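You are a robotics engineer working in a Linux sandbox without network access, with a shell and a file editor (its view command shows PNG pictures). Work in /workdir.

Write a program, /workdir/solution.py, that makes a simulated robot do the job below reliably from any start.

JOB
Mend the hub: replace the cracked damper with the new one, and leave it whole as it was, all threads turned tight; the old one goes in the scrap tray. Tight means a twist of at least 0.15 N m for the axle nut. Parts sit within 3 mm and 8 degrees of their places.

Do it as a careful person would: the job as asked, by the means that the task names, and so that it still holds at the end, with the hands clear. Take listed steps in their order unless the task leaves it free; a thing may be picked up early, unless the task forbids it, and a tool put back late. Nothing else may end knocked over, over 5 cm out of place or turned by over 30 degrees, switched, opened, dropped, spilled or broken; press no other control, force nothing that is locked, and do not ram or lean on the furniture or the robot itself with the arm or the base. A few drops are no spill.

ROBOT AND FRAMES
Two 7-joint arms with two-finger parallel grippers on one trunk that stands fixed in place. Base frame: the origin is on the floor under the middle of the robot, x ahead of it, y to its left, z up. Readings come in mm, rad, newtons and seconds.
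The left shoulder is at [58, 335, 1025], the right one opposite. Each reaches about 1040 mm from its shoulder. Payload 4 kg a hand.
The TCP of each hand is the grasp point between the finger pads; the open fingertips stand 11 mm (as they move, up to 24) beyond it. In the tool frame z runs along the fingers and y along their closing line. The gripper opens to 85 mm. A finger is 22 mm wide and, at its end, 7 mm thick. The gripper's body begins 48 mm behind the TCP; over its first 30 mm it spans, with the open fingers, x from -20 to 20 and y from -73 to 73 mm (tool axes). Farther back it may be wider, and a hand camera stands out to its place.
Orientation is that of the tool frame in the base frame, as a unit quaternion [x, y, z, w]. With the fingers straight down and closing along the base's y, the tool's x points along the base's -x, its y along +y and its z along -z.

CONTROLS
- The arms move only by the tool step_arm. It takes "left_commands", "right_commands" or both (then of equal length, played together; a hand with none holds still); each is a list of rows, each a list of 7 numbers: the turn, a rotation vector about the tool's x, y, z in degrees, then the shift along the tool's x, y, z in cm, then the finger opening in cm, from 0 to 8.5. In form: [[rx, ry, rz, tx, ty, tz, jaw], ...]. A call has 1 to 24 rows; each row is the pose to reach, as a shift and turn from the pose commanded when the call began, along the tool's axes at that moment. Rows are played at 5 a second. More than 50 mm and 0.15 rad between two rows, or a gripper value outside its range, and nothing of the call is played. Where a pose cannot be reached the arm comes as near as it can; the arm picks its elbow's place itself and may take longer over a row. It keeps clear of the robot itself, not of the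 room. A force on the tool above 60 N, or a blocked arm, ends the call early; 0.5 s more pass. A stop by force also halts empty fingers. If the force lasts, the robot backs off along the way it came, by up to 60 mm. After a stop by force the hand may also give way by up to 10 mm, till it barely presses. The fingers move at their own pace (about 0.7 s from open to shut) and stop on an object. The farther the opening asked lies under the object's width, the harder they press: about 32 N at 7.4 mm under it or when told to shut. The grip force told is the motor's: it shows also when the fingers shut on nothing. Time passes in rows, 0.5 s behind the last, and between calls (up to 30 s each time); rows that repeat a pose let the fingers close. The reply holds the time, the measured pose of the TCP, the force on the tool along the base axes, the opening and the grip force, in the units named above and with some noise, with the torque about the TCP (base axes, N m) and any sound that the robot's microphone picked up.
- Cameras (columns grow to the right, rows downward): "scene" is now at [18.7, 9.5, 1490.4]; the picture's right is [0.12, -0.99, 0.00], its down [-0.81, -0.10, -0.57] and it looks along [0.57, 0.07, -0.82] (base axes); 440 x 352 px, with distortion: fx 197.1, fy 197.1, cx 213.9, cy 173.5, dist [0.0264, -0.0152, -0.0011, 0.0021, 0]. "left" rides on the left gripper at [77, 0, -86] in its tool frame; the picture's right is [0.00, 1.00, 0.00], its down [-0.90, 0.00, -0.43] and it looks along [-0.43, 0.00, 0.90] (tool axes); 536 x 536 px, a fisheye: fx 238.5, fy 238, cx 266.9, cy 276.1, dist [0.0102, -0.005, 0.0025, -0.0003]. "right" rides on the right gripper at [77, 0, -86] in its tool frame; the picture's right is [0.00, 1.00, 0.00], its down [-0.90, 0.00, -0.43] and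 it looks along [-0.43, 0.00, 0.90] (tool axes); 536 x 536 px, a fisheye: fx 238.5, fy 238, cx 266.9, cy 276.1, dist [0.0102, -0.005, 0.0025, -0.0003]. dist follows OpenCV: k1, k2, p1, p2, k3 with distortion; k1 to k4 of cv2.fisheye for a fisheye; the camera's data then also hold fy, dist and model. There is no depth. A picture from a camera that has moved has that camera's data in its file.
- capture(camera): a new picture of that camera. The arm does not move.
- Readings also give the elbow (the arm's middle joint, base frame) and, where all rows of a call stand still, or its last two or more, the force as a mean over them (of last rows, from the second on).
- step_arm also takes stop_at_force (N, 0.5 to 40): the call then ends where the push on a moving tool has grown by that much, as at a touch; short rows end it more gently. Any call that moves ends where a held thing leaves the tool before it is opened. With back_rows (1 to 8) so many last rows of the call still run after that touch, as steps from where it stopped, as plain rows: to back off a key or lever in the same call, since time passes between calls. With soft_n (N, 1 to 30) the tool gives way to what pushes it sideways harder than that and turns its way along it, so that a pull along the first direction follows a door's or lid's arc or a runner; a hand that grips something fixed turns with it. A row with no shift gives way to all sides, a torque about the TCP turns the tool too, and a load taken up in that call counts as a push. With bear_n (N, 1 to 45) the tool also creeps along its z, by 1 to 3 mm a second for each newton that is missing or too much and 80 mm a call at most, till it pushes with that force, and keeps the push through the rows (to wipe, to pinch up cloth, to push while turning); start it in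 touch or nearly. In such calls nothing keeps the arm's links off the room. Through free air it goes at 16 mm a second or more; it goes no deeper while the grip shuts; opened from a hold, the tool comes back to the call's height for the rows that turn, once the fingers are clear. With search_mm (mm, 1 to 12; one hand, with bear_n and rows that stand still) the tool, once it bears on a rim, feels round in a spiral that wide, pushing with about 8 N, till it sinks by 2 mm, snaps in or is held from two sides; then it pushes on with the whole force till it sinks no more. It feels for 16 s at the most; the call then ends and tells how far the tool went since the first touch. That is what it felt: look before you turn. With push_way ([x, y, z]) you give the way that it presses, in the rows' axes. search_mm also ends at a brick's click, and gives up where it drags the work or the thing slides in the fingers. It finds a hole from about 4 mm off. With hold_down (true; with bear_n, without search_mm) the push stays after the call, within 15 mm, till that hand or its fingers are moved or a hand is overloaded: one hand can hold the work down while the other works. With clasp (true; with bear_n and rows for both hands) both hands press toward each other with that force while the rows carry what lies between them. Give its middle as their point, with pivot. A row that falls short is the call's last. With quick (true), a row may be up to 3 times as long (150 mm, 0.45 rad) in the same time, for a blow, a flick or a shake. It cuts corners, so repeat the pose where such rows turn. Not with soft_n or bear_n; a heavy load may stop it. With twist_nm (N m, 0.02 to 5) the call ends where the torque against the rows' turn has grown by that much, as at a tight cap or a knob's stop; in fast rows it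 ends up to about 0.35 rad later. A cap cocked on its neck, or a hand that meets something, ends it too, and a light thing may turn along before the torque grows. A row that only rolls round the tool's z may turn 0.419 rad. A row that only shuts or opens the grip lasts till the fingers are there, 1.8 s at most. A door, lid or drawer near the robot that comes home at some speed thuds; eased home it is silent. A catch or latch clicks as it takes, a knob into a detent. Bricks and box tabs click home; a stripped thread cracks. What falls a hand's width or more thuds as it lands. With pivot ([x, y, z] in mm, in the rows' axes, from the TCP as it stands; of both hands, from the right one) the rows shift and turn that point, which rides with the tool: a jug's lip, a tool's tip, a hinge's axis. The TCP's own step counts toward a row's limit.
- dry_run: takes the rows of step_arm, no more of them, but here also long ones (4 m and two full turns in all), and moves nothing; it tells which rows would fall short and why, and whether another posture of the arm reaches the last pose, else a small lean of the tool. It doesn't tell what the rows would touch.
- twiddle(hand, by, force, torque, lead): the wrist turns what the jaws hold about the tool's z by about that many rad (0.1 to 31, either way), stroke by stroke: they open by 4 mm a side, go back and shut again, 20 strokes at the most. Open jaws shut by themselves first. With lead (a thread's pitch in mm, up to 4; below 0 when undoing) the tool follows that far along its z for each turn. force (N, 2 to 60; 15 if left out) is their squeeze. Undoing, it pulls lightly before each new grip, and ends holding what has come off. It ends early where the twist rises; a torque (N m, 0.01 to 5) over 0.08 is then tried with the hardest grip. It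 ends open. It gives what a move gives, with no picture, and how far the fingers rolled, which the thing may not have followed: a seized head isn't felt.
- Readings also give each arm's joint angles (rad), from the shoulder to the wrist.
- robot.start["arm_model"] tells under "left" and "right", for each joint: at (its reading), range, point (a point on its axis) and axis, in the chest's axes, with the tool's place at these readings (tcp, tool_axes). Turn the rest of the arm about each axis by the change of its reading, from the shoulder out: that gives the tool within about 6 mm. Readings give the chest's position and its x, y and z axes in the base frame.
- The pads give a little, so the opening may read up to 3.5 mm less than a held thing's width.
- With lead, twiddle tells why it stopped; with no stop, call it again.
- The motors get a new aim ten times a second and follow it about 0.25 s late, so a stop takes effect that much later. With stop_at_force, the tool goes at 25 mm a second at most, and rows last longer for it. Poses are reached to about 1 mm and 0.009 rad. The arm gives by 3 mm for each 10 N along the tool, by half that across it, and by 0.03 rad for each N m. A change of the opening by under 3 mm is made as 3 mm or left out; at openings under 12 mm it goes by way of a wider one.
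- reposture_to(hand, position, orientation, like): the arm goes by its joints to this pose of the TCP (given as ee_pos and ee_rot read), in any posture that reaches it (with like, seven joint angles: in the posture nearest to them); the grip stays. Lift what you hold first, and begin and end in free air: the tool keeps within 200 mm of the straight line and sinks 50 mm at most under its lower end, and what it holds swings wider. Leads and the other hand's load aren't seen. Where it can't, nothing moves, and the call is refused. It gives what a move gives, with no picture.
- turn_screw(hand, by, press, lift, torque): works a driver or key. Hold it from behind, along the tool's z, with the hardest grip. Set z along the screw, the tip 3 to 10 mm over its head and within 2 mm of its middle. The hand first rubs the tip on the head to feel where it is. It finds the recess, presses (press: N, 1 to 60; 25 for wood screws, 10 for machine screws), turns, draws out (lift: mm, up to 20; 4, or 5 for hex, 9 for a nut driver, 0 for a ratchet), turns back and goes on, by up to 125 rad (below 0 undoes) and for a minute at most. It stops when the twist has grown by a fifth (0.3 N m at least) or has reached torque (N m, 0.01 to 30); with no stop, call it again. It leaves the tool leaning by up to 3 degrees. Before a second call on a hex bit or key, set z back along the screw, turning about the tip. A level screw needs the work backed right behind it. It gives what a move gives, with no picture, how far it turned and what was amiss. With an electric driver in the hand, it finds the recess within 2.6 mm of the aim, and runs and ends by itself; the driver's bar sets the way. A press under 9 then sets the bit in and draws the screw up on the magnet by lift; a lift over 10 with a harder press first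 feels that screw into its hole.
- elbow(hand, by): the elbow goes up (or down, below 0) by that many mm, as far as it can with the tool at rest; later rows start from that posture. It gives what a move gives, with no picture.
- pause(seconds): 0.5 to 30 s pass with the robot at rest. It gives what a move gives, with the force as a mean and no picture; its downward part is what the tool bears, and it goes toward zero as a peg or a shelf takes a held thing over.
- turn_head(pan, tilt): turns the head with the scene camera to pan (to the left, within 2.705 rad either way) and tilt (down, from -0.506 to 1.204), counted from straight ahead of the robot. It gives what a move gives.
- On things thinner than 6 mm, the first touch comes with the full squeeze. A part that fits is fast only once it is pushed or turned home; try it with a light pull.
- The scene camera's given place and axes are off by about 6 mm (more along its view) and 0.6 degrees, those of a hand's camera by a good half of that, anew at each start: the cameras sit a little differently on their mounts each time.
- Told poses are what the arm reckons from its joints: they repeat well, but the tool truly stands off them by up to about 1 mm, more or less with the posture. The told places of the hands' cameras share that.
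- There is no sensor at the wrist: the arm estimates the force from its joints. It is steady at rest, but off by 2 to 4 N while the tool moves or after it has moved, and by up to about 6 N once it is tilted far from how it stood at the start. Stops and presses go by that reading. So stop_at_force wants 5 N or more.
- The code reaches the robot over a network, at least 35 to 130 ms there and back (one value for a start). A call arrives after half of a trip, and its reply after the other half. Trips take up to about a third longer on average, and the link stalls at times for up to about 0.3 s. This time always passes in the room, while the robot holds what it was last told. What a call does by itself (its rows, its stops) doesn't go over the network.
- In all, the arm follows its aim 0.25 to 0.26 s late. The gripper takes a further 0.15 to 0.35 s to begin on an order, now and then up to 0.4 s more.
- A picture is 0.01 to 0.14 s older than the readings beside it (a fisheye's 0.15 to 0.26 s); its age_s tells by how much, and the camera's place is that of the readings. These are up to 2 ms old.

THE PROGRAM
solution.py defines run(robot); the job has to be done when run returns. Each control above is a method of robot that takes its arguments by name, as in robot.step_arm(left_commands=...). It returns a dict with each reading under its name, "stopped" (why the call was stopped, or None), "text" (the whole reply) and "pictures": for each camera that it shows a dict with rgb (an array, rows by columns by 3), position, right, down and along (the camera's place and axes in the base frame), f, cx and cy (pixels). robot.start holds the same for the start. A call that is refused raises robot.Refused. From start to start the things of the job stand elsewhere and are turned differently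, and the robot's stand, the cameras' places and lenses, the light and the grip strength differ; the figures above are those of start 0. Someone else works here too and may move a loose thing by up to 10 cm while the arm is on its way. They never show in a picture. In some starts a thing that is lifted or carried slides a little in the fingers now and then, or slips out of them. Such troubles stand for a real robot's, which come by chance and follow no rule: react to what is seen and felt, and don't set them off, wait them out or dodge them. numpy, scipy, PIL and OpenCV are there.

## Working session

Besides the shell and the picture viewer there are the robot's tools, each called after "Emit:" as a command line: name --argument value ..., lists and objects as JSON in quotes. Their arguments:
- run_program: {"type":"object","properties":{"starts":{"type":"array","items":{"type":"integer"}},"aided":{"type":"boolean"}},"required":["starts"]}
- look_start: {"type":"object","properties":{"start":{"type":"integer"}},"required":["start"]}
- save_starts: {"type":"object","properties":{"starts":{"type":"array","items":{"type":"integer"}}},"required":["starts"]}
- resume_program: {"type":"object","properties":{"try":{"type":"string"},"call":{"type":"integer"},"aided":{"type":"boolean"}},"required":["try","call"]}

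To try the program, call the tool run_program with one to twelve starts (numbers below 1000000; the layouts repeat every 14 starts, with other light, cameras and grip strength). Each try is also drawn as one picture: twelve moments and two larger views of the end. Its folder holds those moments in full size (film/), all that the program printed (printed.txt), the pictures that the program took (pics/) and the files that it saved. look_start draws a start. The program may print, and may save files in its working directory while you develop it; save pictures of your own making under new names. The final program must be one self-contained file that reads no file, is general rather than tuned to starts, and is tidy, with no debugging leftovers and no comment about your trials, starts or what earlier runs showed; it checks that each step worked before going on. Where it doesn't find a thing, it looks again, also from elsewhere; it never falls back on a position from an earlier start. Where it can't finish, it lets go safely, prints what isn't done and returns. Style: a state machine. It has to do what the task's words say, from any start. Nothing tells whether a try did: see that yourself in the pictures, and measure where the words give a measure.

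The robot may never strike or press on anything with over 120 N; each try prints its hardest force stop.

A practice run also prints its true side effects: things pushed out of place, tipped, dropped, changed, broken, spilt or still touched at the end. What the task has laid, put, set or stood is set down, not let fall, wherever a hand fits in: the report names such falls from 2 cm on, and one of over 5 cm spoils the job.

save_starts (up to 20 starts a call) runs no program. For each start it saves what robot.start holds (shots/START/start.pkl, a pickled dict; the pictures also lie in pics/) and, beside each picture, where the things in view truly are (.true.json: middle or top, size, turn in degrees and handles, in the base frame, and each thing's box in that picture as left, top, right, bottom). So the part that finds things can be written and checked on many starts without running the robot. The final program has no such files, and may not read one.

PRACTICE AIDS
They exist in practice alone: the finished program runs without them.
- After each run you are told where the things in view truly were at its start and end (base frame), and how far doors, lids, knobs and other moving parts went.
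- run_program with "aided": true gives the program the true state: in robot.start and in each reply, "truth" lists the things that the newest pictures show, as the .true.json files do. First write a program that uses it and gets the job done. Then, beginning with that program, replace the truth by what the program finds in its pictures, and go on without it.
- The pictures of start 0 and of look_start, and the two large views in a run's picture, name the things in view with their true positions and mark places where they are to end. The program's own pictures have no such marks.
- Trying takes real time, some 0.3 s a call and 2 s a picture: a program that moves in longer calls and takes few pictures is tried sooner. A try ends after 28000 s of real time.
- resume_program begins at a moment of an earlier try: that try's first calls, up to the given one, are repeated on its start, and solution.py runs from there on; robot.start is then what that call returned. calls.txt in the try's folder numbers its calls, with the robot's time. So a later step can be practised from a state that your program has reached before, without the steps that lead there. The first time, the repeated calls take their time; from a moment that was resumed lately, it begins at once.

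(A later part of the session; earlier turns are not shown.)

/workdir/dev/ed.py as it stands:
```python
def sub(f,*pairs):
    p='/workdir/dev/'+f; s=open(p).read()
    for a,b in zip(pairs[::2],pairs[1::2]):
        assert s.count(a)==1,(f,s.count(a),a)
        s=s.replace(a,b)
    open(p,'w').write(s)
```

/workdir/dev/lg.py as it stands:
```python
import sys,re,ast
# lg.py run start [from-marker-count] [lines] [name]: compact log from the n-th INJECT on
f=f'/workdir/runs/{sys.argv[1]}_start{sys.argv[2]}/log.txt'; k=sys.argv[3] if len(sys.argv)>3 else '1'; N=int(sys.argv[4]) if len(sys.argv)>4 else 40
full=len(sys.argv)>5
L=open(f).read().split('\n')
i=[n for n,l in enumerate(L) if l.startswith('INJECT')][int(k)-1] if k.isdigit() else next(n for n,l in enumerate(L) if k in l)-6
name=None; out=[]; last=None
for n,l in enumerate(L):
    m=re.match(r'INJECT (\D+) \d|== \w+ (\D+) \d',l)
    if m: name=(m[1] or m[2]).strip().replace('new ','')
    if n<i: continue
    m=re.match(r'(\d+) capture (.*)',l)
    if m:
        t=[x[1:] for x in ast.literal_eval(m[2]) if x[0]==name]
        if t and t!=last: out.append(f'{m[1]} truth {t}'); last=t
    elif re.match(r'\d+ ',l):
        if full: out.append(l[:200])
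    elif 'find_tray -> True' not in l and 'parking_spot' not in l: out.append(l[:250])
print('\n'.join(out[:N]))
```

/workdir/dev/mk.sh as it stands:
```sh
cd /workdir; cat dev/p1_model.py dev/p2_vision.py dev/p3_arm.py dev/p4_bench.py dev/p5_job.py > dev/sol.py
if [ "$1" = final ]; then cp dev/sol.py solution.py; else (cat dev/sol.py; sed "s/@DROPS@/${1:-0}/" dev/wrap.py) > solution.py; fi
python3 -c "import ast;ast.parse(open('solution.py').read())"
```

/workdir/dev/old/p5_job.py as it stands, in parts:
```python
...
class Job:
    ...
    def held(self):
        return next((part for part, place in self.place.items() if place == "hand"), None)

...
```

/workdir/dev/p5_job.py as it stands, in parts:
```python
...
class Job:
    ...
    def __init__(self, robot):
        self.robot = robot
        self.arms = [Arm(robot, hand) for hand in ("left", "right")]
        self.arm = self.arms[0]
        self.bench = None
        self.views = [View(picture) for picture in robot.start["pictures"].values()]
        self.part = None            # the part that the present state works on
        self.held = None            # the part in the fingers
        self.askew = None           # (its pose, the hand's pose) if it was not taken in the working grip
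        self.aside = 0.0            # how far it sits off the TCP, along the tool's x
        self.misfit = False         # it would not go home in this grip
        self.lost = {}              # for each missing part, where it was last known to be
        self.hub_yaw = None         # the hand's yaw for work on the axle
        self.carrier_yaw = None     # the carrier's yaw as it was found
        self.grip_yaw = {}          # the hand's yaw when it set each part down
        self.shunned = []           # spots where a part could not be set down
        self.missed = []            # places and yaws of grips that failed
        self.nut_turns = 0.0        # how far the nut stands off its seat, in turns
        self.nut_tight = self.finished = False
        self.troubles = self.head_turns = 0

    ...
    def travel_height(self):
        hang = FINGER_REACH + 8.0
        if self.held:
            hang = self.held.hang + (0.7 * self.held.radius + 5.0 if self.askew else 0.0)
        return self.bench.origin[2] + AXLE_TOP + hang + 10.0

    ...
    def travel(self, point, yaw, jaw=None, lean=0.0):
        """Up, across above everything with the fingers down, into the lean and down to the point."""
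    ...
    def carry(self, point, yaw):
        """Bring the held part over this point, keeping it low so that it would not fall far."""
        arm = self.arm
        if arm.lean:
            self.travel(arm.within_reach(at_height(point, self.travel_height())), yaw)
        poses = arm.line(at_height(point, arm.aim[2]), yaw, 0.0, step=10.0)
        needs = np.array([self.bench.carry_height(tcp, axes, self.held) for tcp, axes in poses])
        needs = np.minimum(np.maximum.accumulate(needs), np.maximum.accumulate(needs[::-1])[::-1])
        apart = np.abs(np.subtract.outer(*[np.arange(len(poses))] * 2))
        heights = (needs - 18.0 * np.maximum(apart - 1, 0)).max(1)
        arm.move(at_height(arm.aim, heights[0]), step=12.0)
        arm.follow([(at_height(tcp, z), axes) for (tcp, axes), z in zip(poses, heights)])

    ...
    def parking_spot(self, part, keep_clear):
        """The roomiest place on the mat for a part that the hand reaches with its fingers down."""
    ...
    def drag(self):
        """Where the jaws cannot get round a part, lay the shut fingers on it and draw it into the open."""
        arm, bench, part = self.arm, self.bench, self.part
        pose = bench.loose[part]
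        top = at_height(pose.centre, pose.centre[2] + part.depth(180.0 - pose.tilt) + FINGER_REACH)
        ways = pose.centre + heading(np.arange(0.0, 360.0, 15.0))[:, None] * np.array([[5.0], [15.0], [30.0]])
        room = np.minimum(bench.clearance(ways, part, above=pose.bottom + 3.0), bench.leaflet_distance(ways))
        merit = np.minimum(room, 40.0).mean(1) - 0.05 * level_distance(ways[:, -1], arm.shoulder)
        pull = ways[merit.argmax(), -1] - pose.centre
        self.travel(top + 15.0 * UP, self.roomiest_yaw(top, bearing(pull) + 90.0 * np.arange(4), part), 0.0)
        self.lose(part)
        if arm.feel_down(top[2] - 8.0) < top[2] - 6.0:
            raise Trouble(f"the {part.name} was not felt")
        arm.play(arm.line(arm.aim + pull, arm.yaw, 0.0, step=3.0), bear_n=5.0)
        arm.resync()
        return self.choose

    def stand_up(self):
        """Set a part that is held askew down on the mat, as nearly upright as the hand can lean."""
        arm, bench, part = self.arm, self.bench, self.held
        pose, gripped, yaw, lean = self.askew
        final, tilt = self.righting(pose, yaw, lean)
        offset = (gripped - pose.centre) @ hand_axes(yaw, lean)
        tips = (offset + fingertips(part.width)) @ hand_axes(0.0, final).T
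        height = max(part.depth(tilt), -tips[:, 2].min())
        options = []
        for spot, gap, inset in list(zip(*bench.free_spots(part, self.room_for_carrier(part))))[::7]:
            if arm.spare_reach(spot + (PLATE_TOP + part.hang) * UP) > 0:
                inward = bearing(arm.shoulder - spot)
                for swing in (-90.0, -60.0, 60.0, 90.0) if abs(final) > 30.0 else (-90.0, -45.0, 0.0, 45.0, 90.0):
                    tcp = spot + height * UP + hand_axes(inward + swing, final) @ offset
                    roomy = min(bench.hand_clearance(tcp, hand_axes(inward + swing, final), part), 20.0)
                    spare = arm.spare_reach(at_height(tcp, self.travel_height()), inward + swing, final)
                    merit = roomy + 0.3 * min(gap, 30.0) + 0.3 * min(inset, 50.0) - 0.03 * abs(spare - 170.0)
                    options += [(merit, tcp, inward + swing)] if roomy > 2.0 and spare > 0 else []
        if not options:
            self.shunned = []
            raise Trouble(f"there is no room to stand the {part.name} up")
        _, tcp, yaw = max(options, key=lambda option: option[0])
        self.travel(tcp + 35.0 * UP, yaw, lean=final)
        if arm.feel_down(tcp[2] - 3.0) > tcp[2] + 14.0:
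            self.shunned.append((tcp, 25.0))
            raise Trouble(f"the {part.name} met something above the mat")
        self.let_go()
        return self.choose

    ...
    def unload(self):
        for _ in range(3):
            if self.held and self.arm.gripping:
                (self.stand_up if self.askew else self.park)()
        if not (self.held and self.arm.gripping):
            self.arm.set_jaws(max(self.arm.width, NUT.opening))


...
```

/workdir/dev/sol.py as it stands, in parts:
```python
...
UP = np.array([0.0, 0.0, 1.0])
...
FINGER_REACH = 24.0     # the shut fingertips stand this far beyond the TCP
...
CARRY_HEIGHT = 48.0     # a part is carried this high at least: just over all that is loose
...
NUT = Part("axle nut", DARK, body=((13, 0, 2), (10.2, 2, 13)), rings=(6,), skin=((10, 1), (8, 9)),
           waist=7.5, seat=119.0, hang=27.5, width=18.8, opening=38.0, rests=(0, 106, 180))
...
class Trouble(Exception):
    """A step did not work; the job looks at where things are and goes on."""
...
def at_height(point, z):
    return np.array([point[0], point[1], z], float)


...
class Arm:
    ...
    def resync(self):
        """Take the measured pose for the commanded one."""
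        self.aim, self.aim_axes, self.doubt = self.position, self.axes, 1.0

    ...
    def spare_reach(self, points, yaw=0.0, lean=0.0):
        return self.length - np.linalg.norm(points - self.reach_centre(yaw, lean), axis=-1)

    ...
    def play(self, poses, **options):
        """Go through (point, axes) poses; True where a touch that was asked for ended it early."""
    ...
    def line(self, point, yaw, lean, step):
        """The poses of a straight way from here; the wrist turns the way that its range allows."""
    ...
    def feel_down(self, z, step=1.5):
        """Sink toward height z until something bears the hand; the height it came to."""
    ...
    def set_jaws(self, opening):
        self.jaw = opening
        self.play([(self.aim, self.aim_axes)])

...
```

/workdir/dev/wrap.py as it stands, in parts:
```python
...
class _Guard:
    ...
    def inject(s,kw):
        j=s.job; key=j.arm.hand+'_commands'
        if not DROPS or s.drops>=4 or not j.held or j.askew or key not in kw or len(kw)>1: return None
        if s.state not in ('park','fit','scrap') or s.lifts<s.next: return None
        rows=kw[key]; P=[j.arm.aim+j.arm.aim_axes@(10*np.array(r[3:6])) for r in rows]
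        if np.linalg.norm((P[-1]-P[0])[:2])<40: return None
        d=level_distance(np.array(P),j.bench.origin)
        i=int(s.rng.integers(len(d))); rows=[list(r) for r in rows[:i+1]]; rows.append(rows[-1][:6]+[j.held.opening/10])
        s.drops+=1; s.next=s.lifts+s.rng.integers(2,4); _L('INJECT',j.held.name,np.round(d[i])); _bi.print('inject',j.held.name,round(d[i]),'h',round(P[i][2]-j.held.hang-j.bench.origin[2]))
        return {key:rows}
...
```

Emit:
run_program --starts '[0,1,2,3,4,5,6,7,8,9,10,11]' --aided true

```text
start 0: the program ran to its end; ended at 1382 s after 499 calls; force stops 0; side effects: none; picture: runs/021_start0/film.png
truly, at the start (base frame, mm): damper middle [526.0, 91.0, 752.0], turned -132.0 degrees; sprocket carrier middle [627.0, -12.0, 809.0], turned -45.0 degrees; dust shield middle [627.0, -12.0, 835.0], turned -45.0 degrees; axle spacer middle [627.0, -12.0, 850.0], turned -45.0 degrees; axle nut middle [627.0, -12.0, 866.0], turned -45.0 degrees; scrap tray top [497.0, -68.0, 744.0], turned 79.0 degrees; scrap tray middle [497.0, -68.0, 753.0], turned 79.0 degrees
truly, at the end (base frame, mm): damper middle [594.0, -12.0, 790.0], turned 126.0 degrees; sprocket carrier middle [627.0, -12.0, 809.0], turned -45.0 degrees; dust shield middle [627.0, -12.0, 835.0], turned -60.0 degrees; axle spacer middle [627.0, -12.0, 850.0], turned 131.0 degrees; axle nut middle [627.0, -12.0, 866.0], turned -74.0 degrees; cracked damper middle [499.0, -67.0, 756.0], turned 23.0 degrees; scrap tray top [497.0, -68.0, 744.0], turned 79.0 degrees
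inject axle spacer 219 h 48
inject dust shield 230 h 48
park: step_arm was refused: the rows must be a list of 1 to 24 entries
inject cracked damper 61 h 63
drag: the cracked damper was not felt
inject new damper 62 h 63
The hub is mended.
calls 499 real 780 surveys 8 rescues 5 drags 2

start 1: the program ran to its end; ended at 839 s after 323 calls; force stops 0; side effects: none; picture: runs/021_start1/film.png
truly, at the start (base frame, mm): damper middle [558.0, 145.0, 752.0], turned -80.0 degrees; sprocket carrier middle [663.0, 23.0, 809.0], turned -45.0 degrees; dust shield middle [663.0, 23.0, 835.0], turned -45.0 degrees; axle nut middle [663.0, 23.0, 866.0], turned -45.0 degrees; scrap tray top [513.0, -18.0, 744.0], turned 65.0 degrees; scrap tray middle [513.0, -18.0, 753.0], turned 65.0 degrees
truly, at the end (base frame, mm): damper middle [695.0, 23.0, 790.0], turned -45.0 degrees; damper middle [662.0, 56.0, 790.0], turned -45.0 degrees; damper middle [558.0, 146.0, 752.0], turned -80.0 degrees; damper middle [663.0, -10.0, 790.0], turned -45.0 degrees; sprocket carrier middle [528.0, -132.0, 761.0], turned 168.0 degrees; dust shield middle [583.0, 108.0, 745.0], turned -173.0 degrees; axle nut middle [548.0, 82.0, 747.0], turned -72.0 degrees; cracked damper middle [630.0, 23.0, 790.0], turned -45.0 degrees; scrap tray top [387.0, 13.0, 744.0], turned 54.0 degrees
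inject dust shield 43 h 131
park: stopped in row 9 (left hand): the held thing left the tool
inject sprocket carrier 38 h 146
survey: not found: sprocket carrier
Not done: the new damper is not fitted; the sprocket carrier is not fitted; the dust shield is not f
calls 323 real 576 surveys 4 rescues 0 drags 0

start 2: the program ran to its end; ended at 670 s after 228 calls; force stops 0; side effects: rh bush2 is still touched; picture: runs/021_start2/film.png
truly, at the start (base frame, mm): damper middle [600.0, -24.0, 752.0], turned 86.0 degrees; sprocket carrier middle [663.0, 94.0, 809.0], turned -45.0 degrees; dust shield middle [663.0, 94.0, 835.0], turned -45.0 degrees; axle spacer middle [663.0, 94.0, 850.0], turned -45.0 degrees; axle nut middle [663.0, 94.0, 866.0], turned -45.0 degrees; scrap tray top [516.0, 58.0, 744.0], turned 133.0 degrees; scrap tray middle [516.0, 58.0, 753.0], turned 133.0 degrees
truly, at the end (base frame, mm): damper middle [696.0, 94.0, 790.0], turned -45.0 degrees; damper middle [663.0, 127.0, 790.0], turned -45.0 degrees; damper middle [347.0, 390.0, 1133.0], turned 64.0 degrees; damper middle [662.0, 61.0, 790.0], turned -45.0 degrees; sprocket carrier middle [558.0, 211.0, 761.0], turned -45.0 degrees; dust shield middle [554.0, -30.0, 745.0], turned -17.0 degrees; axle spacer middle [671.0, -38.0, 749.0], turned -60.0 degrees; axle nut middle [629.0, -88.0, 747.0], turned -16.0 degrees; cracked damper middle [516.0, 57.0, 756.0], turned -175.0 degrees; scrap tray top [517.0, 56.0, 744.0], turned 132.0 degrees
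inject axle nut 40 h 131
inject dust shield 155 h 48
inject cracked damper 100 h 48
inject new damper 106 h 48
stand_up: that place is out of reach
leaving: that place is out of reach
Not done: the new damper is not fitted; the sprocket carrier is not fitted; the dust shield is not f
calls 228 real 400 surveys 5 rescues 2 drags 0

start 3: the program ran to its end; ended at 1148 s after 366 calls; force stops 0; side effects: none; picture: runs/021_start3/film.png
truly, at the start (base frame, mm): damper middle [689.0, 7.0, 752.0], turned -107.0 degrees; sprocket carrier middle [663.0, 165.0, 809.0], turned -45.0 degrees; dust shield middle [663.0, 165.0, 835.0], turned -45.0 degrees; axle spacer middle [663.0, 165.0, 850.0], turned -45.0 degrees; axle nut middle [663.0, 165.0, 866.0], turned -45.0 degrees; scrap tray top [533.0, 93.0, 744.0], turned -5.0 degrees; scrap tray middle [533.0, 93.0, 753.0], turned -5.0 degrees
truly, at the end (base frame, mm): sprocket carrier middle [663.0, 165.0, 809.0], turned -46.0 degrees; dust shield middle [663.0, 164.0, 835.0], turned -24.0 degrees; axle spacer middle [663.0, 165.0, 850.0], turned -17.0 degrees; axle nut middle [663.0, 165.0, 866.0], turned 1.0 degrees; cracked damper middle [566.0, 85.0, 756.0], turned 85.0 degrees; scrap tray top [528.0, 92.0, 744.0], turned -9.0 degrees
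inject axle nut 7 h 146
inject axle spacer 38 h 128
inject dust shield 98 h 84
inject cracked damper 97 h 62
rescue: the fingers came down on something at the dust shield
rescue: the jaws did not shut on the dust shield
The hub is mended.
calls 366 real 673 surveys 8 rescues 4 drags 0

start 4: the program ran to its end; ended at 1028 s after 411 calls; force stops 0; side effects: rh bush2 on the floor; picture: runs/021_start4/film.png
truly, at the start (base frame, mm): damper middle [500.0, -110.0, 752.0], turned -64.0 degrees; sprocket carrier middle [592.0, -48.0, 809.0], turned -45.0 degrees; dust shield middle [592.0, -48.0, 835.0], turned -45.0 degrees; axle nut middle [592.0, -48.0, 866.0], turned -45.0 degrees; scrap tray top [455.0, -6.0, 744.0], turned 45.0 degrees; scrap tray middle [455.0, -6.0, 753.0], turned 45.0 degrees; leaflet middle [740.0, 84.0, 873.0], turned -46.0 degrees
truly, at the end (base frame, mm): damper middle [625.0, -48.0, 790.0], turned -45.0 degrees; damper middle [592.0, -15.0, 790.0], turned -45.0 degrees; damper middle [248.0, -598.0, 14.0], turned -53.0 degrees; damper middle [592.0, -81.0, 790.0], turned -45.0 degrees; sprocket carrier middle [562.0, -220.0, 761.0], turned -45.0 degrees; dust shield middle [407.0, -146.0, 745.0], turned -63.0 degrees; axle spacer middle [676.0, -159.0, 749.0], turned 179.0 degrees; axle nut middle [540.0, 67.0, 747.0], turned 0.0 degrees; cracked damper middle [458.0, -5.0, 756.0], turned -90.0 degrees; scrap tray top [456.0, -4.0, 744.0], turned 45.0 degrees
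inject axle spacer 68 h 98
inject sprocket carrier 175 h 48
inject new damper 84 h 63
inject new damper 18 h 146
rescue: the jaws did not shut on the new damper
survey: not found: new damper
Not done: the new damper is not fitted; the sprocket carrier is not fitted; the dust shield is not f
calls 411 real 654 surveys 7 rescues 3 drags 0

start 5: the program ran to its end; ended at 928 s after 331 calls; force stops 0; side effects: rh carrier on the floor; picture: runs/021_start5/film.png
truly, at the start (base frame, mm): damper middle [520.0, -24.0, 752.0], turned 35.0 degrees; sprocket carrier middle [627.0, -83.0, 809.0], turned -45.0 degrees; dust shield middle [627.0, -83.0, 835.0], turned -45.0 degrees; axle nut middle [627.0, -83.0, 866.0], turned -45.0 degrees; scrap tray top [690.0, -221.0, 744.0], turned -127.0 degrees
truly, at the end (base frame, mm): damper middle [660.0, -83.0, 790.0], turned -45.0 degrees; damper middle [627.0, -50.0, 790.0], turned -45.0 degrees; damper middle [594.0, -83.0, 790.0], turned 20.0 degrees; damper middle [627.0, -116.0, 790.0], turned -45.0 degrees; sprocket carrier middle [427.0, 87.0, 21.0], turned 5.0 degrees; dust shield middle [515.0, -169.0, 745.0], turned -39.0 degrees; axle spacer middle [569.0, 30.0, 749.0], turned 0.0 degrees; axle nut middle [576.0, -198.0, 747.0], turned -180.0 degrees; cracked damper middle [691.0, -219.0, 756.0], turned -83.0 degrees; scrap tray top [692.0, -221.0, 744.0], turned -127.0 degrees
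inject dust shield 134 h 48
inject sprocket carrier 200 h 48
inject sprocket carrier 57 h 146
survey: not found: sprocket carrier
Not done: the sprocket carrier is not fitted; the dust shield is not fitted; the axle spacer is not 
calls 331 real 608 surveys 7 rescues 3 drags 0

start 6: the program ran to its end; ended at 923 s after 282 calls; force stops 0; side effects: none; picture: runs/021_start6/film.png
truly, at the start (base frame, mm): damper middle [518.0, -68.0, 752.0], turned -170.0 degrees; sprocket carrier middle [663.0, -48.0, 809.0], turned -45.0 degrees; dust shield middle [663.0, -48.0, 835.0], turned -45.0 degrees; axle spacer middle [663.0, -48.0, 850.0], turned -45.0 degrees; axle nut middle [663.0, -48.0, 866.0], turned -45.0 degrees; scrap tray top [579.0, 50.0, 744.0], turned -171.0 degrees; scrap tray middle [579.0, 50.0, 753.0], turned -171.0 degrees; leaflet middle [808.0, 98.0, 873.0], turned -45.0 degrees
truly, at the end (base frame, mm): damper middle [630.0, -48.0, 790.0], turned 145.0 degrees; sprocket carrier middle [663.0, -48.0, 809.0], turned -45.0 degrees; dust shield middle [663.0, -47.0, 835.0], turned -46.0 degrees; axle spacer middle [662.0, -48.0, 850.0], turned -35.0 degrees; axle nut middle [663.0, -48.0, 866.0], turned -79.0 degrees; cracked damper middle [570.0, 68.0, 758.0], turned 67.0 degrees; scrap tray top [578.0, 51.0, 744.0], turned -171.0 degrees
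inject axle spacer 68 h 92
inject dust shield 137 h 48
inject cracked damper 72 h 68
inject sprocket carrier 146 h 63
The hub is mended.
calls 282 real 520 surveys 4 rescues 0 drags 0

start 7: the program ran to its end; ended at 1007 s after 314 calls; force stops 0; side effects: none; picture: runs/021_start7/film.png
truly, at the start (base frame, mm): damper middle [576.0, -25.0, 752.0], turned -105.0 degrees; sprocket carrier middle [698.0, -83.0, 809.0], turned -45.0 degrees; dust shield middle [698.0, -83.0, 835.0], turned -45.0 degrees; axle spacer middle [698.0, -83.0, 850.0], turned -45.0 degrees; axle nut middle [698.0, -83.0, 866.0], turned -45.0 degrees; scrap tray top [615.0, -217.0, 744.0], turned -4.0 degrees; scrap tray middle [615.0, -217.0, 753.0], turned -4.0 degrees
truly, at the end (base frame, mm): damper middle [665.0, -82.0, 790.0], turned -169.0 degrees; sprocket carrier middle [697.0, -83.0, 809.0], turned -135.0 degrees; dust shield middle [698.0, -82.0, 835.0], turned -45.0 degrees; axle spacer middle [698.0, -82.0, 850.0], turned 141.0 degrees; axle nut middle [698.0, -83.0, 866.0], turned -31.0 degrees; cracked damper middle [611.0, -239.0, 756.0], turned -122.0 degrees; scrap tray top [611.0, -240.0, 744.0], turned 12.0 degrees
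inject axle nut 55 h 113
inject axle spacer 103 h 84
inject sprocket carrier 117 h 92
inject new damper 50 h 63
The hub is mended.
calls 314 real 600 surveys 5 rescues 1 drags 0

start 8: the program ran to its end; ended at 1738 s after 776 calls; force stops 0; side effects: none; picture: runs/021_start8/film.png
truly, at the start (base frame, mm): damper middle [680.0, -176.0, 752.0], turned 65.0 degrees; sprocket carrier middle [592.0, -48.0, 809.0], turned -45.0 degrees; dust shield middle [592.0, -48.0, 835.0], turned -45.0 degrees; axle spacer middle [592.0, -48.0, 850.0], turned -45.0 degrees; axle nut middle [592.0, -48.0, 866.0], turned -45.0 degrees; scrap tray top [463.0, -108.0, 744.0], turned 166.0 degrees; scrap tray middle [463.0, -108.0, 753.0], turned 166.0 degrees
truly, at the end (base frame, mm): damper middle [625.0, -48.0, 790.0], turned -45.0 degrees; damper middle [592.0, -15.0, 790.0], turned -45.0 degrees; damper middle [559.0, -47.0, 790.0], turned 35.0 degrees; damper middle [592.0, -81.0, 790.0], turned -45.0 degrees; sprocket carrier middle [350.0, -125.0, 775.0], turned -129.0 degrees; dust shield middle [518.0, 81.0, 745.0], turned 0.0 degrees; axle spacer middle [536.0, 7.0, 749.0], turned -13.0 degrees; axle nut middle [470.0, 2.0, 747.0], turned 126.0 degrees; scrap tray top [376.0, -132.0, 744.0], turned 164.0 degrees
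inject axle nut 16 h 146
inject axle spacer 87 h 84
inject sprocket carrier 180 h 48
inject sprocket carrier 10 h 146
survey: not found: sprocket carrier, cracked damper
Not done: the sprocket carrier is not fitted; the dust shield is not fitted; the axle spacer is not 
calls 776 real 1045 surveys 7 rescues 2 drags 0

start 9: the program ran to its end; ended at 1069 s after 348 calls; force stops 0; side effects: none; picture: runs/021_start9/film.png
truly, at the start (base frame, mm): damper middle [571.0, -177.0, 752.0], turned -154.0 degrees; sprocket carrier middle [627.0, -12.0, 809.0], turned -45.0 degrees; dust shield middle [627.0, -12.0, 835.0], turned -45.0 degrees; axle spacer middle [627.0, -12.0, 850.0], turned -45.0 degrees; axle nut middle [627.0, -12.0, 866.0], turned -45.0 degrees; scrap tray top [486.0, -82.0, 744.0], turned -9.0 degrees; scrap tray middle [486.0, -82.0, 753.0], turned -9.0 degrees; leaflet middle [784.0, 122.0, 873.0], turned -45.0 degrees
truly, at the end (base frame, mm): damper middle [594.0, -13.0, 790.0], turned 173.0 degrees; damper middle [627.0, -45.0, 790.0], turned -45.0 degrees; sprocket carrier middle [627.0, -13.0, 809.0], turned 135.0 degrees; dust shield middle [627.0, -12.0, 835.0], turned 35.0 degrees; axle spacer middle [627.0, -12.0, 850.0], turned -46.0 degrees; axle nut middle [627.0, -12.0, 866.0], turned 107.0 degrees; cracked damper middle [484.0, -99.0, 756.0], turned 37.0 degrees; scrap tray top [481.0, -111.0, 744.0], turned -9.0 degrees
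inject axle nut 96 h 84
inject dust shield 50 h 131
park: stopped in row 11 (right hand): the held thing left the tool
inject sprocket carrier 149 h 63
inject sprocket carrier 69 h 146
stand_up: stopped in row 4 (right hand): the held thing left the tool
The hub is mended.
calls 348 real 641 surveys 7 rescues 2 drags 0

start 10: the program ran to its end; ended at 1018 s after 410 calls; force stops 0; side effects: none; picture: runs/021_start10/film.png
truly, at the start (base frame, mm): damper middle [636.0, -190.0, 752.0], turned -27.0 degrees; sprocket carrier middle [627.0, -12.0, 809.0], turned -45.0 degrees; dust shield middle [627.0, -12.0, 835.0], turned -45.0 degrees; axle spacer middle [627.0, -12.0, 850.0], turned -45.0 degrees; axle nut middle [627.0, -12.0, 866.0], turned -45.0 degrees; scrap tray top [543.0, 74.0, 744.0], turned 24.0 degrees; scrap tray middle [543.0, 74.0, 753.0], turned 24.0 degrees
truly, at the end (base frame, mm): damper middle [627.0, 21.0, 790.0], turned -45.0 degrees; damper middle [636.0, -190.0, 752.0], turned -27.0 degrees; damper middle [627.0, -45.0, 790.0], turned -45.0 degrees; sprocket carrier middle [421.0, -53.0, 761.0], turned -106.0 degrees; dust shield middle [692.0, -129.0, 745.0], turned -120.0 degrees; axle spacer middle [514.0, -71.0, 749.0], turned -51.0 degrees; axle nut middle [575.0, -125.0, 747.0], turned 180.0 degrees; cracked damper middle [594.0, -12.0, 790.0], turned -45.0 degrees; scrap tray top [543.0, 74.0, 744.0], turned 24.0 degrees
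inject axle nut 67 h 84
inject axle spacer 60 h 94
inject sprocket carrier 59 h 146
survey: not found: sprocket carrier
Not done: the new damper is not fitted; the sprocket carrier is not fitted; the dust shield is not f
calls 410 real 646 surveys 4 rescues 0 drags 0

start 11: the program ran to its end; ended at 753 s after 281 calls; force stops 0; side effects: none; picture: runs/021_start11/film.png
truly, at the start (base frame, mm): damper middle [468.0, 411.0, 752.0], turned 50.0 degrees; sprocket carrier middle [452.0, 585.0, 809.0], turned 0.0 degrees; dust shield middle [452.0, 585.0, 835.0], turned 0.0 degrees; axle spacer middle [452.0, 585.0, 850.0], turned 0.0 degrees; axle nut middle [452.0, 585.0, 866.0], turned 0.0 degrees; scrap tray top [326.0, 495.0, 744.0], turned 15.0 degrees; scrap tray middle [326.0, 495.0, 753.0], turned 15.0 degrees; leaflet middle [473.0, 794.0, 873.0], turned 0.0 degrees
truly, at the end (base frame, mm): damper middle [475.0, 608.0, 790.0], turned 0.0 degrees; damper middle [429.0, 608.0, 790.0], turned 0.0 degrees; damper middle [468.0, 411.0, 752.0], turned 50.0 degrees; damper middle [475.0, 562.0, 790.0], turned 0.0 degrees; sprocket carrier middle [589.0, 375.0, 761.0], turned 112.0 degrees; dust shield middle [592.0, 584.0, 745.0], turned -60.0 degrees; axle spacer middle [632.0, 644.0, 749.0], turned -14.0 degrees; axle nut middle [329.0, 608.0, 747.0], turned 60.0 degrees; cracked damper middle [429.0, 562.0, 790.0], turned 0.0 degrees; scrap tray top [326.0, 495.0, 744.0], turned 15.0 degrees; scrap tray middle [326.0, 495.0, 753.0], turned 15.0 degrees
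inject axle spacer 68 h 92
inject sprocket carrier 20 h 146
survey: not found: sprocket carrier
Not done: the new damper is not fitted; the sprocket carrier is not fitted; the dust shield is not f
calls 281 real 473 surveys 3 rescues 0 drags 0
```

```bash
cd /workdir/dev; python3 lg.py 021 0 'INJECT cracked' 44 | grep -v "guesses\|note\|set_down" | cut -c1-170 | tail -n +6; echo; python3 lg.py 021 3 'INJECT dust' 50 | grep -v "guesses\|note\|set_down" | cut -c1-170 | tail -n +6 | head -28
```

```text
== recover cracked damper 236
== survey cracked damper 239
241 truth [([555.0, -37.0, 778.0], -32.0, 79)]
   . find_tray  -> True 0.1s
   . second look <cracked damper [555.4 -36.9 774.9] to 57 tilt 99 s 0.29>
== rescue cracked damper 251
   . awkward_grip (<cracked damper [555.4 -36.9 774.9] to 57 tilt 99 s 0.29>) -> None 0.2s
== drag cracked damper 251
   . feel_down (806.59) -> 807.10 0.0s
PRINT drag: the cracked damper was not felt
== recover cracked damper 254
== survey cracked damper 256
258 truth [([558.0, -50.0, 755.0], -9.0, 94)]
   . find_tray  -> True 0.2s
   . second look <cracked damper [556.6 -49.8 753.9] to 83 tilt 90 s 0.31>
== rescue cracked damper 268
   . awkward_grip (<cracked damper [556.6 -49.8 753.9] to 83 tilt 90 s 0.31>) -> None 0.3s
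== drag cracked damper 268
   . feel_down (783.90) -> 791.40 0.0s
== survey cracked damper 273
276 truth [([557.0, -76.0, 752.0], 33.0, 180)]
   . find_tray  -> True 0.1s
   . second look <cracked damper [557.5 -75.8 751.9] to 0 tilt 0 s 0.39>
== fetch cracked damper 286
   . see_standing (V, cracked damper, [557.5 -75.8 739.9], 12.00) -> <cracked damper [557.4 -75.5 751.9] to 0 tilt 0 s 0.31> 0.0s
   . feel_down (777.50) -> 777.00 0.0s
   . lift (cracked damper) -> None 0.0s
== scrap cracked damper 293
   . feel_down (792.50) -> 792.40 0.0s
   . feel_down (776.50) -> 782.10 0.0s
302 truth [([499.0, -67.0, 756.0], 23.0, 180)]
   . see_standing (V, cracked damper, [498.8 -66.8 743.9], 8.00) -> <cracked damper [499.8 -66.4 755.9] to 0 tilt 0 s 0.30> 0.0s

== survey dust shield 153
155 truth [([554.0, 161.0, 745.0], -38.0, 0)]
   . find_tray  -> True 0.2s
   . second look <dust shield [553.4 161.2 743.9] to 180 tilt 0 s 0.53>
== take_off sprocket carrier 165
167 truth [([663.0, 165.0, 809.0], -45.0, 0)]
   . find_tray  -> True 0.1s
   . feel_down (835.70) -> 835.30 0.0s
   . lift (sprocket carrier) -> None 0.0s
== park sprocket carrier 176
   . feel_down (798.70) -> 798.40 0.0s
   . feel_down (782.70) -> 787.60 0.0s
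185 truth [([530.0, 254.0, 761.0], -45.0, 0)]
   . see_standing (V, sprocket carrier, [528.2 255.  740.4], 8.00) -> <sprocket carrier [529.7 253.9 773.4] to 44 tilt 0 s 0.61> 0.0s
== find_cracked cracked damper 185
188 truth [([629.0, 165.0, 790.0], -45.0, 0)]
== take_off cracked damper 188
   . feel_down (816.00) -> 815.80 0.0s
   . lift (cracked damper) -> None 0.0s
== scrap cracked damper 193
INJECT cracked damper 97.0
PRINT scrap: the held thing left the tool (injected)
== recover cracked damper 195
== survey cracked damper 198
200 truth [([567.0, 86.0, 756.0], 86.0, 180)]
   . find_tray  -> True 0.2s
   . second look <cracked damper [566.1  86.4 756.4] to 0 tilt 0 s 0.40>
== fetch new damper 210
```

```bash
cd /workdir/dev; cat > e6.py <<'E'
from ed import sub
sub('p5_job.py',
'yaw, 0.0, step=10.0)\n        needs','yaw, 0.0, step=18.0)\n        needs',
'(needs - 18.0 * np.maximum','(needs - 30.0 * np.maximum',
'''                    spare = arm.spare_reach(at_height(tcp, self.travel_height()), inward + swing, final)
''','''                    spare = arm.spare_reach(np.array([tcp, at_height(tcp, self.travel_height())]),
                                            inward + swing, final).min()
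''',
'''        for _ in range(3):
            if self.held and self.arm.gripping:
                (self.stand_up if self.askew else self.park)()
        if not (self.held and self.arm.gripping):
            self.arm.set_jaws(max(self.arm.width, NUT.opening))
''','''        arm = self.arm
        if self.held and arm.gripping:
            spot = self.parking_spot(self.held, ())
            self.travel(spot + (CARRY_HEIGHT + self.held.hang + self.held.radius) * UP, arm.yaw)
            arm.feel_down(spot[2] + FINGER_REACH - 5.0, step=3.0)
        self.held = None
        arm.set_jaws(max(arm.width + 12.0 * arm.gripping, NUT.opening))
''',
'''        if arm.feel_down(top[2] - 8.0) < top[2] - 6.0:
            raise Trouble(f"the {part.name} was not felt")
        arm.play(arm.line(arm.aim + pull, arm.yaw, 0.0, step=3.0), bear_n=5.0)
        arm.resync()
''','''        if arm.feel_down(top[2] - 8.0) > top[2] - 6.0:
            arm.play(arm.line(arm.aim + pull, arm.yaw, 0.0, step=3.0), bear_n=5.0)
            arm.resync()
''')
sub('wrap.py','i=int(s.rng.integers(len(d)))','i=int(s.rng.integers(min(len(d),23)))')
E
python3 e6.py && sh mk.sh
```

```text
(no output)
```

Emit:
run_program --starts '[112,113,114,115,116,117,118,119,120,121,122,123]'

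```text
start 112: the program ran to its end; ended at 792 s after 219 calls; force stops 0; side effects: none; picture: runs/022_start112/film.png
truly, at the start (base frame, mm): damper middle [526.0, 91.0, 752.0], turned -132.0 degrees; sprocket carrier middle [627.0, -12.0, 809.0], turned -45.0 degrees; dust shield middle [627.0, -12.0, 835.0], turned -45.0 degrees; axle spacer middle [627.0, -12.0, 850.0], turned -45.0 degrees; axle nut middle [627.0, -12.0, 866.0], turned -45.0 degrees; scrap tray top [497.0, -68.0, 744.0], turned 79.0 degrees; scrap tray middle [497.0, -68.0, 753.0], turned 79.0 degrees; leaflet middle [765.0, 119.0, 873.0], turned -47.0 degrees
truly, at the end (base frame, mm): damper middle [594.0, -12.0, 790.0], turned -177.0 degrees; sprocket carrier middle [627.0, -12.0, 809.0], turned -45.0 degrees; dust shield middle [628.0, -12.0, 835.0], turned -46.0 degrees; axle spacer middle [627.0, -13.0, 850.0], turned -45.0 degrees; axle nut middle [627.0, -12.0, 866.0], turned 45.0 degrees; cracked damper middle [499.0, -66.0, 756.0], turned -56.0 degrees; scrap tray top [498.0, -68.0, 744.0], turned 79.0 degrees
The hub is mended.
calls 219 real 369 surveys 0 rescues 0 drags 0

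start 113: the program ran to its end; ended at 815 s after 221 calls; force stops 0; side effects: none; picture: runs/022_start113/film.png
truly, at the start (base frame, mm): damper middle [558.0, 145.0, 752.0], turned -80.0 degrees; sprocket carrier middle [663.0, 23.0, 809.0], turned -45.0 degrees; dust shield middle [663.0, 23.0, 835.0], turned -45.0 degrees; axle spacer middle [663.0, 23.0, 850.0], turned -45.0 degrees; axle nut middle [663.0, 23.0, 866.0], turned -45.0 degrees; scrap tray top [513.0, -18.0, 744.0], turned 65.0 degrees; scrap tray middle [513.0, -18.0, 753.0], turned 65.0 degrees; leaflet middle [808.0, 169.0, 873.0], turned -45.0 degrees
truly, at the end (base frame, mm): sprocket carrier middle [662.0, 23.0, 809.0], turned -45.0 degrees; dust shield middle [663.0, 23.0, 835.0], turned 104.0 degrees; axle spacer middle [662.0, 24.0, 850.0], turned -46.0 degrees; axle nut middle [663.0, 23.0, 866.0], turned -74.0 degrees; cracked damper middle [515.0, -19.0, 756.0], turned -71.0 degrees; scrap tray top [514.0, -20.0, 744.0], turned 65.0 degrees
The hub is mended.
calls 221 real 364 surveys 0 rescues 0 drags 0

start 114: the program ran to its end; ended at 791 s after 223 calls; force stops 0; side effects: none; picture: runs/022_start114/film.png
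truly, at the start (base frame, mm): damper middle [600.0, -24.0, 752.0], turned 86.0 degrees; sprocket carrier middle [663.0, 94.0, 809.0], turned -45.0 degrees; dust shield middle [663.0, 94.0, 835.0], turned -45.0 degrees; axle spacer middle [663.0, 94.0, 850.0], turned -45.0 degrees; axle nut middle [663.0, 94.0, 866.0], turned -45.0 degrees; scrap tray top [516.0, 58.0, 744.0], turned 133.0 degrees; scrap tray middle [516.0, 58.0, 753.0], turned 133.0 degrees
truly, at the end (base frame, mm): sprocket carrier middle [663.0, 95.0, 809.0], turned -46.0 degrees; dust shield middle [663.0, 94.0, 835.0], turned -45.0 degrees; axle spacer middle [663.0, 94.0, 850.0], turned -45.0 degrees; axle nut middle [663.0, 94.0, 866.0], turned 101.0 degrees; cracked damper middle [519.0, 58.0, 756.0], turned -2.0 degrees; scrap tray top [517.0, 57.0, 744.0], turned 133.0 degrees
The hub is mended.
calls 223 real 362 surveys 0 rescues 0 drags 0

start 115: the program ran to its end; ended at 811 s after 221 calls; force stops 0; side effects: none; picture: runs/022_start115/film.png
truly, at the start (base frame, mm): damper middle [689.0, 7.0, 752.0], turned -107.0 degrees; sprocket carrier middle [663.0, 165.0, 809.0], turned -45.0 degrees; dust shield middle [663.0, 165.0, 835.0], turned -45.0 degrees; axle spacer middle [663.0, 165.0, 850.0], turned -45.0 degrees; axle nut middle [663.0, 165.0, 866.0], turned -45.0 degrees; scrap tray top [533.0, 93.0, 744.0], turned -5.0 degrees; scrap tray middle [533.0, 93.0, 753.0], turned -5.0 degrees
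truly, at the end (base frame, mm): sprocket carrier middle [662.0, 165.0, 809.0], turned -46.0 degrees; dust shield middle [663.0, 164.0, 835.0], turned -59.0 degrees; axle spacer middle [662.0, 165.0, 850.0], turned -51.0 degrees; axle nut middle [663.0, 165.0, 866.0], turned 101.0 degrees; cracked damper middle [536.0, 93.0, 756.0], turned -139.0 degrees; scrap tray top [534.0, 93.0, 744.0], turned -5.0 degrees
The hub is mended.
calls 221 real 386 surveys 0 rescues 0 drags 0

start 116: the program ran to its end; ended at 830 s after 242 calls; force stops 0; side effects: none; picture: runs/022_start116/film.png
truly, at the start (base frame, mm): damper middle [500.0, -110.0, 752.0], turned -64.0 degrees; sprocket carrier middle [592.0, -48.0, 809.0], turned -45.0 degrees; dust shield middle [592.0, -48.0, 835.0], turned -45.0 degrees; axle spacer middle [592.0, -48.0, 850.0], turned -45.0 degrees; axle nut middle [592.0, -48.0, 866.0], turned -45.0 degrees; scrap tray top [455.0, -6.0, 744.0], turned 45.0 degrees; scrap tray middle [455.0, -6.0, 753.0], turned 45.0 degrees; leaflet middle [740.0, 84.0, 873.0], turned -46.0 degrees
truly, at the end (base frame, mm): damper middle [559.0, -47.0, 790.0], turned -64.0 degrees; sprocket carrier middle [592.0, -48.0, 809.0], turned -46.0 degrees; dust shield middle [592.0, -47.0, 835.0], turned -46.0 degrees; axle spacer middle [592.0, -48.0, 850.0], turned -45.0 degrees; axle nut middle [592.0, -48.0, 866.0], turned -73.0 degrees; cracked damper middle [457.0, -4.0, 756.0], turned -90.0 degrees; scrap tray top [456.0, -5.0, 744.0], turned 45.0 degrees
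fetch: the jaws did not shut on the dust shield
The hub is mended.
calls 242 real 392 surveys 1 rescues 0 drags 0

start 117: the program ran to its end; ended at 810 s after 221 calls; force stops 0; side effects: none; picture: runs/022_start117/film.png
truly, at the start (base frame, mm): damper middle [520.0, -24.0, 752.0], turned 35.0 degrees; sprocket carrier middle [627.0, -83.0, 809.0], turned -45.0 degrees; dust shield middle [627.0, -83.0, 835.0], turned -45.0 degrees; axle spacer middle [627.0, -83.0, 850.0], turned -45.0 degrees; axle nut middle [627.0, -83.0, 866.0], turned -45.0 degrees; scrap tray top [690.0, -221.0, 744.0], turned -127.0 degrees; scrap tray middle [690.0, -221.0, 753.0], turned -127.0 degrees
truly, at the end (base frame, mm): damper middle [594.0, -83.0, 790.0], turned 20.0 degrees; sprocket carrier middle [628.0, -83.0, 809.0], turned -45.0 degrees; dust shield middle [628.0, -83.0, 835.0], turned -32.0 degrees; axle spacer middle [628.0, -83.0, 850.0], turned -41.0 degrees; axle nut middle [627.0, -83.0, 866.0], turned -77.0 degrees; cracked damper middle [690.0, -219.0, 756.0], turned -82.0 degrees; scrap tray top [692.0, -221.0, 744.0], turned -127.0 degrees
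The hub is mended.
calls 221 real 403 surveys 0 rescues 0 drags 0

start 118: the program ran to its end; ended at 796 s after 220 calls; force stops 0; side effects: none; picture: runs/022_start118/film.png
truly, at the start (base frame, mm): damper middle [518.0, -68.0, 752.0], turned -170.0 degrees; sprocket carrier middle [663.0, -48.0, 809.0], turned -45.0 degrees; dust shield middle [663.0, -48.0, 835.0], turned -45.0 degrees; axle spacer middle [663.0, -48.0, 850.0], turned -45.0 degrees; axle nut middle [663.0, -48.0, 866.0], turned -45.0 degrees; scrap tray top [579.0, 50.0, 744.0], turned -171.0 degrees; scrap tray middle [579.0, 50.0, 753.0], turned -171.0 degrees; leaflet middle [808.0, 98.0, 873.0], turned -45.0 degrees
truly, at the end (base frame, mm): damper middle [630.0, -48.0, 790.0], turned 161.0 degrees; damper middle [663.0, -81.0, 790.0], turned -45.0 degrees; sprocket carrier middle [663.0, -48.0, 809.0], turned -45.0 degrees; dust shield middle [663.0, -47.0, 835.0], turned -45.0 degrees; axle spacer middle [663.0, -47.0, 850.0], turned -60.0 degrees; axle nut middle [663.0, -48.0, 866.0], turned -15.0 degrees; cracked damper middle [580.0, 51.0, 756.0], turned 54.0 degrees; scrap tray top [579.0, 50.0, 744.0], turned -171.0 degrees
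The hub is mended.
calls 220 real 392 surveys 0 rescues 0 drags 0

start 119: the program ran to its end; ended at 794 s after 221 calls; force stops 0; side effects: none; picture: runs/022_start119/film.png
truly, at the start (base frame, mm): damper middle [576.0, -25.0, 752.0], turned -105.0 degrees; sprocket carrier middle [698.0, -83.0, 809.0], turned -45.0 degrees; dust shield middle [698.0, -83.0, 835.0], turned -45.0 degrees; scrap tray top [615.0, -217.0, 744.0], turned -4.0 degrees; scrap tray middle [615.0, -217.0, 753.0], turned -4.0 degrees
truly, at the end (base frame, mm): damper middle [665.0, -82.0, 790.0], turned -149.0 degrees; sprocket carrier middle [698.0, -83.0, 809.0], turned -45.0 degrees; dust shield middle [698.0, -83.0, 835.0], turned -45.0 degrees; axle spacer middle [698.0, -82.0, 850.0], turned -45.0 degrees; axle nut middle [698.0, -83.0, 866.0], turned -72.0 degrees; cracked damper middle [617.0, -215.0, 756.0], turned 40.0 degrees; scrap tray top [616.0, -216.0, 744.0], turned -4.0 degrees
The hub is mended.
calls 221 real 368 surveys 0 rescues 0 drags 0

start 120: the program ran to its end; ended at 824 s after 224 calls; force stops 0; side effects: none; picture: runs/022_start120/film.png
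truly, at the start (base frame, mm): damper middle [680.0, -176.0, 752.0], turned 65.0 degrees; sprocket carrier middle [592.0, -48.0, 809.0], turned -45.0 degrees; dust shield middle [592.0, -48.0, 835.0], turned -45.0 degrees; axle spacer middle [592.0, -48.0, 850.0], turned -45.0 degrees; axle nut middle [592.0, -48.0, 866.0], turned -45.0 degrees; scrap tray top [463.0, -108.0, 744.0], turned 166.0 degrees; leaflet middle [751.0, 84.0, 873.0], turned -47.0 degrees; scrap tray middle [463.0, -108.0, 753.0], turned 166.0 degrees
truly, at the end (base frame, mm): damper middle [559.0, -48.0, 790.0], turned 36.0 degrees; sprocket carrier middle [592.0, -47.0, 809.0], turned -45.0 degrees; dust shield middle [592.0, -47.0, 835.0], turned -45.0 degrees; axle spacer middle [592.0, -47.0, 850.0], turned -52.0 degrees; axle nut middle [592.0, -48.0, 866.0], turned 46.0 degrees; cracked damper middle [465.0, -108.0, 756.0], turned 31.0 degrees; scrap tray top [463.0, -108.0, 744.0], turned 166.0 degrees
The hub is mended.
calls 224 real 400 surveys 0 rescues 0 drags 0

start 121: the program ran to its end; ended at 857 s after 257 calls; force stops 0; side effects: none; picture: runs/022_start121/film.png
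truly, at the start (base frame, mm): damper middle [571.0, -177.0, 752.0], turned -154.0 degrees; sprocket carrier middle [627.0, -12.0, 809.0], turned -45.0 degrees; dust shield middle [627.0, -12.0, 835.0], turned -45.0 degrees; axle spacer middle [627.0, -12.0, 850.0], turned -45.0 degrees; axle nut middle [627.0, -12.0, 866.0], turned -45.0 degrees; scrap tray top [486.0, -82.0, 744.0], turned -9.0 degrees; scrap tray middle [486.0, -82.0, 753.0], turned -9.0 degrees
truly, at the end (base frame, mm): damper middle [594.0, -12.0, 790.0], turned 176.0 degrees; sprocket carrier middle [628.0, -12.0, 809.0], turned -45.0 degrees; dust shield middle [627.0, -12.0, 835.0], turned -45.0 degrees; axle spacer middle [627.0, -12.0, 850.0], turned -45.0 degrees; axle nut middle [627.0, -12.0, 866.0], turned 45.0 degrees; cracked damper middle [488.0, -79.0, 756.0], turned 36.0 degrees; scrap tray top [486.0, -82.0, 744.0], turned -9.0 degrees
fit: the dust shield stopped 21 mm short of its seat
The hub is mended.
calls 257 real 410 surveys 1 rescues 0 drags 0

start 122: the program ran to its end; ended at 808 s after 221 calls; force stops 0; side effects: none; picture: runs/022_start122/film.png
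truly, at the start (base frame, mm): damper middle [636.0, -190.0, 752.0], turned -27.0 degrees; sprocket carrier middle [627.0, -12.0, 809.0], turned -45.0 degrees; dust shield middle [627.0, -12.0, 835.0], turned -45.0 degrees; axle nut middle [627.0, -12.0, 866.0], turned -45.0 degrees; scrap tray top [543.0, 74.0, 744.0], turned 24.0 degrees; scrap tray middle [543.0, 74.0, 753.0], turned 24.0 degrees
truly, at the end (base frame, mm): damper middle [594.0, -12.0, 790.0], turned -39.0 degrees; sprocket carrier middle [627.0, -12.0, 809.0], turned -45.0 degrees; dust shield middle [628.0, -12.0, 835.0], turned -45.0 degrees; axle spacer middle [627.0, -13.0, 850.0], turned -45.0 degrees; axle nut middle [627.0, -12.0, 866.0], turned -75.0 degrees; cracked damper middle [545.0, 75.0, 756.0], turned 70.0 degrees; scrap tray top [544.0, 75.0, 744.0], turned 24.0 degrees
The hub is mended.
calls 221 real 382 surveys 0 rescues 0 drags 0

start 123: the program ran to its end; ended at 781 s after 223 calls; force stops 0; side effects: none; picture: runs/022_start123/film.png
truly, at the start (base frame, mm): damper middle [468.0, 411.0, 752.0], turned 50.0 degrees; sprocket carrier middle [452.0, 585.0, 809.0], turned 0.0 degrees; dust shield middle [452.0, 585.0, 835.0], turned 0.0 degrees; axle spacer middle [452.0, 585.0, 850.0], turned 0.0 degrees; axle nut middle [452.0, 585.0, 866.0], turned 0.0 degrees; scrap tray top [326.0, 495.0, 744.0], turned 15.0 degrees; scrap tray middle [326.0, 495.0, 753.0], turned 15.0 degrees; leaflet middle [473.0, 794.0, 873.0], turned 0.0 degrees
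truly, at the end (base frame, mm): sprocket carrier middle [452.0, 585.0, 809.0], turned 0.0 degrees; dust shield middle [453.0, 585.0, 835.0], turned 1.0 degrees; axle spacer middle [453.0, 585.0, 850.0], turned 0.0 degrees; axle nut middle [452.0, 585.0, 866.0], turned -31.0 degrees; cracked damper middle [329.0, 496.0, 756.0], turned 60.0 degrees; scrap tray top [325.0, 495.0, 744.0], turned 15.0 degrees; scrap tray middle [325.0, 495.0, 753.0], turned 15.0 degrees
The hub is mended.
calls 223 real 371 surveys 0 rescues 0 drags 0
```

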